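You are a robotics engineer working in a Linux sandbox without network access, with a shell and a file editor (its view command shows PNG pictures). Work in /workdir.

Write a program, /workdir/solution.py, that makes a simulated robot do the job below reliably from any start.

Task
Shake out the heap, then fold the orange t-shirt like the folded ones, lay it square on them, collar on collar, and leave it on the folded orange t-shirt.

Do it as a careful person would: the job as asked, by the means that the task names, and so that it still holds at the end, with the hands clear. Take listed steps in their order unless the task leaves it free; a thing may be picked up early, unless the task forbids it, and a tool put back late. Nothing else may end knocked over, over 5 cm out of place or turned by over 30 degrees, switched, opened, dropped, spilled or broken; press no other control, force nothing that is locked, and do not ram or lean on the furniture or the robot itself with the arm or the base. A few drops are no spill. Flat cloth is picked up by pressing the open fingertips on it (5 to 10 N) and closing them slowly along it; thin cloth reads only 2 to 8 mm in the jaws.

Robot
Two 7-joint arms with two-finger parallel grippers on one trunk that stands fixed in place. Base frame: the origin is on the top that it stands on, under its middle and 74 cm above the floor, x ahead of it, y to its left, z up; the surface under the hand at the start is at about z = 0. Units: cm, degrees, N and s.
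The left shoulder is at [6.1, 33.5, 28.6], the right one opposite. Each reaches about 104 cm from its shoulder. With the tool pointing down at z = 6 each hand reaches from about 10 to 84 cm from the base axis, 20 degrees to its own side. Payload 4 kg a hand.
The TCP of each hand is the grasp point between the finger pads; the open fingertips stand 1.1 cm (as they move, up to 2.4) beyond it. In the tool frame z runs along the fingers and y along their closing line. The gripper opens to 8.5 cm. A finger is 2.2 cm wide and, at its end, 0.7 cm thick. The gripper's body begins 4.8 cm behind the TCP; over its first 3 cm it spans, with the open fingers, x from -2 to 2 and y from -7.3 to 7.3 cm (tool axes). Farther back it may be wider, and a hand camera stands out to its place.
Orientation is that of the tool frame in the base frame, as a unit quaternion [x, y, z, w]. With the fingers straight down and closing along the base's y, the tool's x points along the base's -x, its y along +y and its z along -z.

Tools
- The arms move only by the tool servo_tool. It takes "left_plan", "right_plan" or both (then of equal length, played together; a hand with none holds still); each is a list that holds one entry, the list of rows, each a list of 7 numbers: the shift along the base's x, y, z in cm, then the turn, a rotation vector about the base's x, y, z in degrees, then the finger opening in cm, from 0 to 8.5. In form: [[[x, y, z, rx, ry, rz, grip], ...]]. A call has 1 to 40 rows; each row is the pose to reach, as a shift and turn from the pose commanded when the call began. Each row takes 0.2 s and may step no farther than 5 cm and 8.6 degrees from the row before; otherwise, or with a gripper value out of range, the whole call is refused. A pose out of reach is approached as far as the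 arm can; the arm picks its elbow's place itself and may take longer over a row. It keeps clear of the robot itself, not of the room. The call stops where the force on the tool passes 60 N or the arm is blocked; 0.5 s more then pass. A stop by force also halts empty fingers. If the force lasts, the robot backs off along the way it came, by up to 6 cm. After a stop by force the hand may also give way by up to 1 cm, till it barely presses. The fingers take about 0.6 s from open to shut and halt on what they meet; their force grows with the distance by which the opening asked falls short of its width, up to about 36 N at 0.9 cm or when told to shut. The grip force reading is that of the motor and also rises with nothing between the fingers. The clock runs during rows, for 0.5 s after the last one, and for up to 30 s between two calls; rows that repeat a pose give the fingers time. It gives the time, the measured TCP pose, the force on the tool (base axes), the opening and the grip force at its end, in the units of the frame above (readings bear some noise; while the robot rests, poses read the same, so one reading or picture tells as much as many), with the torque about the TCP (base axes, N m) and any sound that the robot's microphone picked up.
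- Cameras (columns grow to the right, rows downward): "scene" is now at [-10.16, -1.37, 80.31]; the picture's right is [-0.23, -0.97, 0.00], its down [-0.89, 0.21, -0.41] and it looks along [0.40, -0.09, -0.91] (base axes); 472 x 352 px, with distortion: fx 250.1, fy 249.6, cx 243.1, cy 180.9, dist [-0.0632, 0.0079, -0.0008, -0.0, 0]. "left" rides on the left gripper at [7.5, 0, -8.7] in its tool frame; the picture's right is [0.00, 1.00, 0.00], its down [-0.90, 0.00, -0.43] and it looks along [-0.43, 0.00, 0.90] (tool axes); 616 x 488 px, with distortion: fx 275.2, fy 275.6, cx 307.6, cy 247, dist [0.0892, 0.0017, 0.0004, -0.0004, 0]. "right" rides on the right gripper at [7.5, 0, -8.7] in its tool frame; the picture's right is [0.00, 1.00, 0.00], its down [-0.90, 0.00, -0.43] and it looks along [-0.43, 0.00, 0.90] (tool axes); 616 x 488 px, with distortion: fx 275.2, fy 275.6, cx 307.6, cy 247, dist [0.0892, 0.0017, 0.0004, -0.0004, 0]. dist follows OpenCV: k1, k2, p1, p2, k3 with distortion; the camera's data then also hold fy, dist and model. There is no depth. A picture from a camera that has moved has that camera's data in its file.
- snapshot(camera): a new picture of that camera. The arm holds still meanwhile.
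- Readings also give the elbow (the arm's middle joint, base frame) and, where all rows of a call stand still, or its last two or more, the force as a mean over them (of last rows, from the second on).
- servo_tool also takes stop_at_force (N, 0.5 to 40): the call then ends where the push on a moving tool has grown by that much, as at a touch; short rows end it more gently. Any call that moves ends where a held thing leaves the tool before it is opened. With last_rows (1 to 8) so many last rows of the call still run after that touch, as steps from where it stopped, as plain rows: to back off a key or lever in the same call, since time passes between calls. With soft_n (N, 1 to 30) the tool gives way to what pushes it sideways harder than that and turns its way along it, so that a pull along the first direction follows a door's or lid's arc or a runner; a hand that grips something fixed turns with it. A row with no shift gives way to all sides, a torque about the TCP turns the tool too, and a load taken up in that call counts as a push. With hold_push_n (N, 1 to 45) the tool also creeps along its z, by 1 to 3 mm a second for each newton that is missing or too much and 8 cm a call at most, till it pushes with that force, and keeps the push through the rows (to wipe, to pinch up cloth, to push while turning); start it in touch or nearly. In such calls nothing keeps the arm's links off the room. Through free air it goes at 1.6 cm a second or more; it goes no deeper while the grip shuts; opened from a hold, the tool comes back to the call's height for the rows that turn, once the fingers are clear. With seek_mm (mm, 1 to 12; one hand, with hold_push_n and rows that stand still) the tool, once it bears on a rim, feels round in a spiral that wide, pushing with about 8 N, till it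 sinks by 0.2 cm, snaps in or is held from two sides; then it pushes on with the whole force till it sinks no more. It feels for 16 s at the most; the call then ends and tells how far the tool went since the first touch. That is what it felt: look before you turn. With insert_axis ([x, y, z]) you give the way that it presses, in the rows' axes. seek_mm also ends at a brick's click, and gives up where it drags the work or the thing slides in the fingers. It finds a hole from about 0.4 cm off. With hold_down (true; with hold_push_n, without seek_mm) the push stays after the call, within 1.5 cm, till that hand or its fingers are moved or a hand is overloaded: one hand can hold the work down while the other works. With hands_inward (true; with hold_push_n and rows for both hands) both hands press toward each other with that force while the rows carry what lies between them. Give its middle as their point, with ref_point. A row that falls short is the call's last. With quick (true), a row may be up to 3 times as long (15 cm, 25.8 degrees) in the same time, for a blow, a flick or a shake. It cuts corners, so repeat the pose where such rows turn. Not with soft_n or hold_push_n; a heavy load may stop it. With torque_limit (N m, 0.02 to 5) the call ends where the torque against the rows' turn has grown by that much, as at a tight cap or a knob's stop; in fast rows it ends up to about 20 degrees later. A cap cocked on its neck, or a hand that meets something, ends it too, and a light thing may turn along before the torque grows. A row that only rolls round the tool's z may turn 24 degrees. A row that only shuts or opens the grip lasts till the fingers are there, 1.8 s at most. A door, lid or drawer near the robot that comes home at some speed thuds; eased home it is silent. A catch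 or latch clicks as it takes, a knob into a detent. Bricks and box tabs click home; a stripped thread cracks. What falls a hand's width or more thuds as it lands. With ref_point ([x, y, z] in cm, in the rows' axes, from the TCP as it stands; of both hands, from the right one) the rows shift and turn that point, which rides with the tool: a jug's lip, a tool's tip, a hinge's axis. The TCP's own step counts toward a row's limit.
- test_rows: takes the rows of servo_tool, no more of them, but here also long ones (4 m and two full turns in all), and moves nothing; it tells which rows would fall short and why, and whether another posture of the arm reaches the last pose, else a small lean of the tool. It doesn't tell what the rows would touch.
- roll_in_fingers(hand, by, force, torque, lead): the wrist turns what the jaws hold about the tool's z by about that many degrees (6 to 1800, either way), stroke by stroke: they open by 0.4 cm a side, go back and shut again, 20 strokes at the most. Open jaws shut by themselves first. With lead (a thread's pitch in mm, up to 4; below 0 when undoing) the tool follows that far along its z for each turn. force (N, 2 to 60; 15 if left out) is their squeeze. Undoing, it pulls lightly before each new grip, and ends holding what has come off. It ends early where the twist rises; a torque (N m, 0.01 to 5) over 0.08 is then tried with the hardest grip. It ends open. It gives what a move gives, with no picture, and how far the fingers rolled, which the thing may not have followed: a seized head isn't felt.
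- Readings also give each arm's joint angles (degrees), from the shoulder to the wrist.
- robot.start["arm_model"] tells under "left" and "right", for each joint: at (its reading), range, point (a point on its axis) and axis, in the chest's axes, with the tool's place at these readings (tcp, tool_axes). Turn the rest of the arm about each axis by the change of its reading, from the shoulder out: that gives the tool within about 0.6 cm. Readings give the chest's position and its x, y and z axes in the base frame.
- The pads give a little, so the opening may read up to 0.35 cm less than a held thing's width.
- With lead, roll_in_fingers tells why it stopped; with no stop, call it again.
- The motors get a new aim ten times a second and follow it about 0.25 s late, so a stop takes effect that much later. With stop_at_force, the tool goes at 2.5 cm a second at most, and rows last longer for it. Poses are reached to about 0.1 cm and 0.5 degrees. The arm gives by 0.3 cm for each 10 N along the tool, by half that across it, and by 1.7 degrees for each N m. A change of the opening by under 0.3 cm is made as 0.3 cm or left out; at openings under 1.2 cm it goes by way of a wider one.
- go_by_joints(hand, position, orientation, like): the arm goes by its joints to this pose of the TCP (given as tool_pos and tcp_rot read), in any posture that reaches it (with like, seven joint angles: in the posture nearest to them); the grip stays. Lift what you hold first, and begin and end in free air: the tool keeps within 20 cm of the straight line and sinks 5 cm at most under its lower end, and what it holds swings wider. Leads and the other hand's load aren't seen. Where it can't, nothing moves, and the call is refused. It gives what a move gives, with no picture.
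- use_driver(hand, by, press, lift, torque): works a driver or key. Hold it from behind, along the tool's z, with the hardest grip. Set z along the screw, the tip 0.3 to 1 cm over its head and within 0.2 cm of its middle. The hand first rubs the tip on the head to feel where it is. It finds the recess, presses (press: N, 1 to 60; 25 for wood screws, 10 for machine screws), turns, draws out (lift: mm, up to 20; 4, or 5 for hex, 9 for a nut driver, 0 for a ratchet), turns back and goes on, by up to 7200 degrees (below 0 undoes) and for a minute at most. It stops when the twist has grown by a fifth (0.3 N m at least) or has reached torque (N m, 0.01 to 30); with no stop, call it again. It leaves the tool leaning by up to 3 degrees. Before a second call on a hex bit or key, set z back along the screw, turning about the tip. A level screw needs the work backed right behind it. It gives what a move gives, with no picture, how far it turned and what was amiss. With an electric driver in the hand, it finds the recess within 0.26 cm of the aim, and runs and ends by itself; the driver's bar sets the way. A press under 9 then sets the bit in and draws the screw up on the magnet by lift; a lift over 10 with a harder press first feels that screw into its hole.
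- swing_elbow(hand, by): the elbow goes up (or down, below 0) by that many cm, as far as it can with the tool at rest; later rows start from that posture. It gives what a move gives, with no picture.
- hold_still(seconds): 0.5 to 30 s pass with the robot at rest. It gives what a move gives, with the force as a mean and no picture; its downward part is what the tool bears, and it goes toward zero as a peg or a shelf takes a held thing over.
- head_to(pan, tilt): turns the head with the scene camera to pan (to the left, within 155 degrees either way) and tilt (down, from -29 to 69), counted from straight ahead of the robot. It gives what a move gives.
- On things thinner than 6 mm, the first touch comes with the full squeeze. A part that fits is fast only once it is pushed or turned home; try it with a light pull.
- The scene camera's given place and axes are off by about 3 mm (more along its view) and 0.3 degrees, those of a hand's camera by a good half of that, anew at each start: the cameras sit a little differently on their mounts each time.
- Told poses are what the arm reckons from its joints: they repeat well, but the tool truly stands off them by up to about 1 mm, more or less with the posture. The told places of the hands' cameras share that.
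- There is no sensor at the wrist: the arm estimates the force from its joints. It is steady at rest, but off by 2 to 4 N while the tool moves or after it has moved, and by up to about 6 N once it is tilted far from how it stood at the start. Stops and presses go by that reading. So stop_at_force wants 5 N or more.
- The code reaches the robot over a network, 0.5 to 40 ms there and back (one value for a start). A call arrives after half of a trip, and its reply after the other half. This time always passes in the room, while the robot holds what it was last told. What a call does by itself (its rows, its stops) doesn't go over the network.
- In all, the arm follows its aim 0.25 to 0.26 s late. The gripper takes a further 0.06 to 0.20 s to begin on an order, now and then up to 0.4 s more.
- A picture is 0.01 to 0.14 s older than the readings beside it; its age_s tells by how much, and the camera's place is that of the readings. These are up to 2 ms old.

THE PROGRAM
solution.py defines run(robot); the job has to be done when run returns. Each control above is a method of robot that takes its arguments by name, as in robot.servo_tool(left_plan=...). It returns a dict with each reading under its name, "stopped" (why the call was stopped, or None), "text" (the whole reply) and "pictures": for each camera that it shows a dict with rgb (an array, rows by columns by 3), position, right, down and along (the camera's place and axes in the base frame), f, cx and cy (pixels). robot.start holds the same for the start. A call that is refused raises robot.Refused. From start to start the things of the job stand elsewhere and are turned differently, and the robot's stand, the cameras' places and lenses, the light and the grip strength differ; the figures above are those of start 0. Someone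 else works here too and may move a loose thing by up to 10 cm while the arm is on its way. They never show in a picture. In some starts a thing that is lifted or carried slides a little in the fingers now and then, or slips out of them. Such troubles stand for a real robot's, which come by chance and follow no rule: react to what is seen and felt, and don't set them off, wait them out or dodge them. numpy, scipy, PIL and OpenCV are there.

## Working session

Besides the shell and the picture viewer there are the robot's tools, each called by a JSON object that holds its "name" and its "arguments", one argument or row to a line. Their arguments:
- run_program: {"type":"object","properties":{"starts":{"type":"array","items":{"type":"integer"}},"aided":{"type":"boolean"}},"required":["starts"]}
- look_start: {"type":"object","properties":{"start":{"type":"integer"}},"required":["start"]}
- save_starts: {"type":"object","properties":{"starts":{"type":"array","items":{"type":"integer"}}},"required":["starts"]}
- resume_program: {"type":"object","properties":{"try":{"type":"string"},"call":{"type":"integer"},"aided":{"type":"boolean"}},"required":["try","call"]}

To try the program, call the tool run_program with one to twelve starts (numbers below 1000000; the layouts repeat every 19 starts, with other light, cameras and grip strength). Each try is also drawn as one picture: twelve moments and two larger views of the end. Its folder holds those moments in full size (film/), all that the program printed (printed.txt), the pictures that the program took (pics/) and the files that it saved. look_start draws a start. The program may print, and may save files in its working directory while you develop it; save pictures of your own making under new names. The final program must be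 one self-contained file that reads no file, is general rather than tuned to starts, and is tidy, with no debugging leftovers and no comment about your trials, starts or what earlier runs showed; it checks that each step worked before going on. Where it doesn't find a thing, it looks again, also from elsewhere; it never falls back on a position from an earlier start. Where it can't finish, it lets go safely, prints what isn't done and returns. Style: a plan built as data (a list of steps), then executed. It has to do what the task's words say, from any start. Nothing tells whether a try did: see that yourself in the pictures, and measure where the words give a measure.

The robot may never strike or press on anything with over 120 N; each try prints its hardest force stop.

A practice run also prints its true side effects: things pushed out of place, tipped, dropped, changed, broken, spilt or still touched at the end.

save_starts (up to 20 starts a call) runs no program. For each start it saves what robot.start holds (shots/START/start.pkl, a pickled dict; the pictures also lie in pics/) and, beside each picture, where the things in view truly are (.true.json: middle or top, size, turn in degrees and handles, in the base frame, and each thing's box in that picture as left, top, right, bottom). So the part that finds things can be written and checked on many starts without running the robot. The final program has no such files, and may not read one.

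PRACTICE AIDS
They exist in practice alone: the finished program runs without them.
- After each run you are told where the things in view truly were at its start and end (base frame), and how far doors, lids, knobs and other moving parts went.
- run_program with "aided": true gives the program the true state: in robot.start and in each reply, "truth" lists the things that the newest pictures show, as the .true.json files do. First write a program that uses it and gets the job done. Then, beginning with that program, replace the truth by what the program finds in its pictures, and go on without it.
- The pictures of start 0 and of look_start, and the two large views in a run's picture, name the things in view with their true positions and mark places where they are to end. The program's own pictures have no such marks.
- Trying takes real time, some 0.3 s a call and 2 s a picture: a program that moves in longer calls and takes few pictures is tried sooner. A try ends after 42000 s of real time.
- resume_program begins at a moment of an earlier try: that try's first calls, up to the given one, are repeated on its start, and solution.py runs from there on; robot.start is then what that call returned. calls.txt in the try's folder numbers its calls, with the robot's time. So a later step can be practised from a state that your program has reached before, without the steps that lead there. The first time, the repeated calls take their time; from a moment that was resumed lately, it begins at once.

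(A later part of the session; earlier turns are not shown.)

View /workdir/pics/b.png

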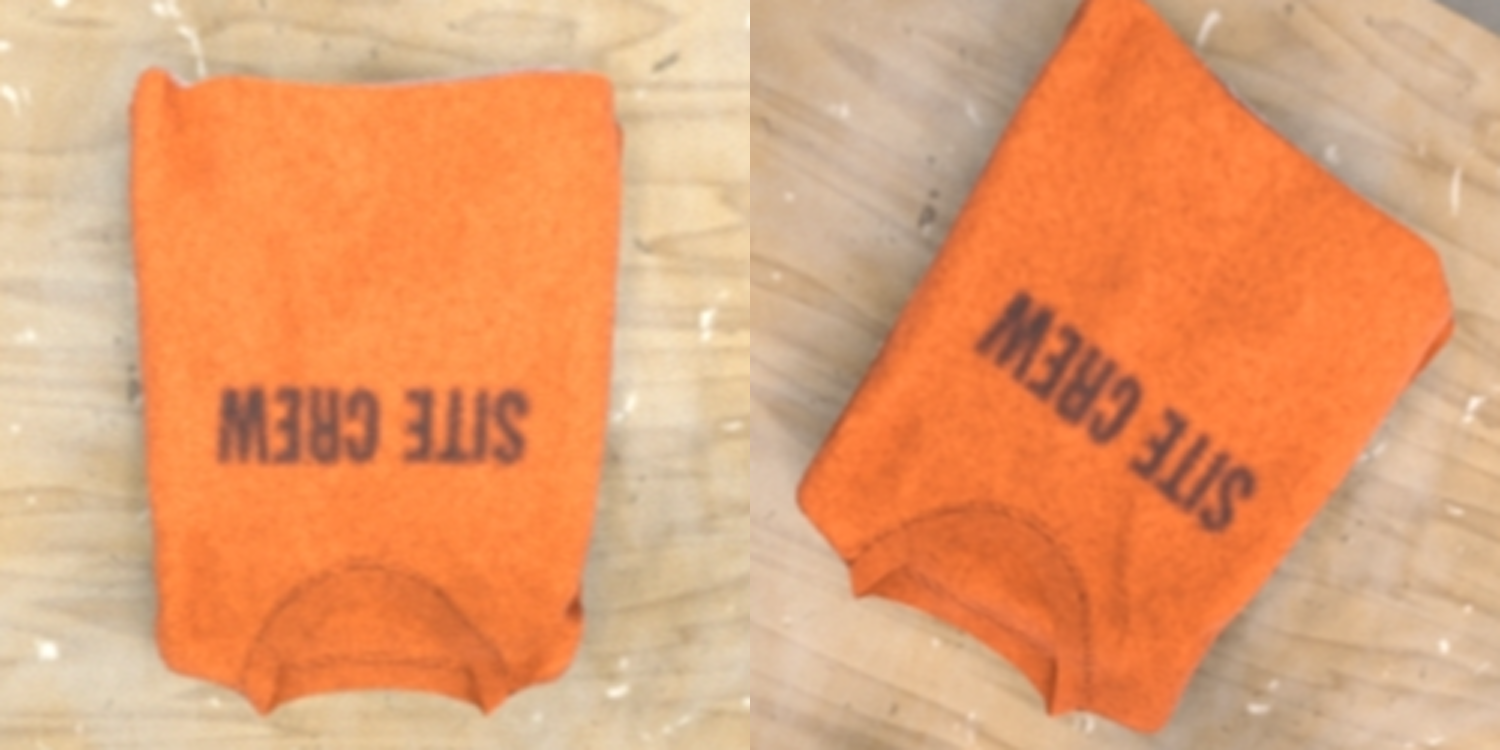

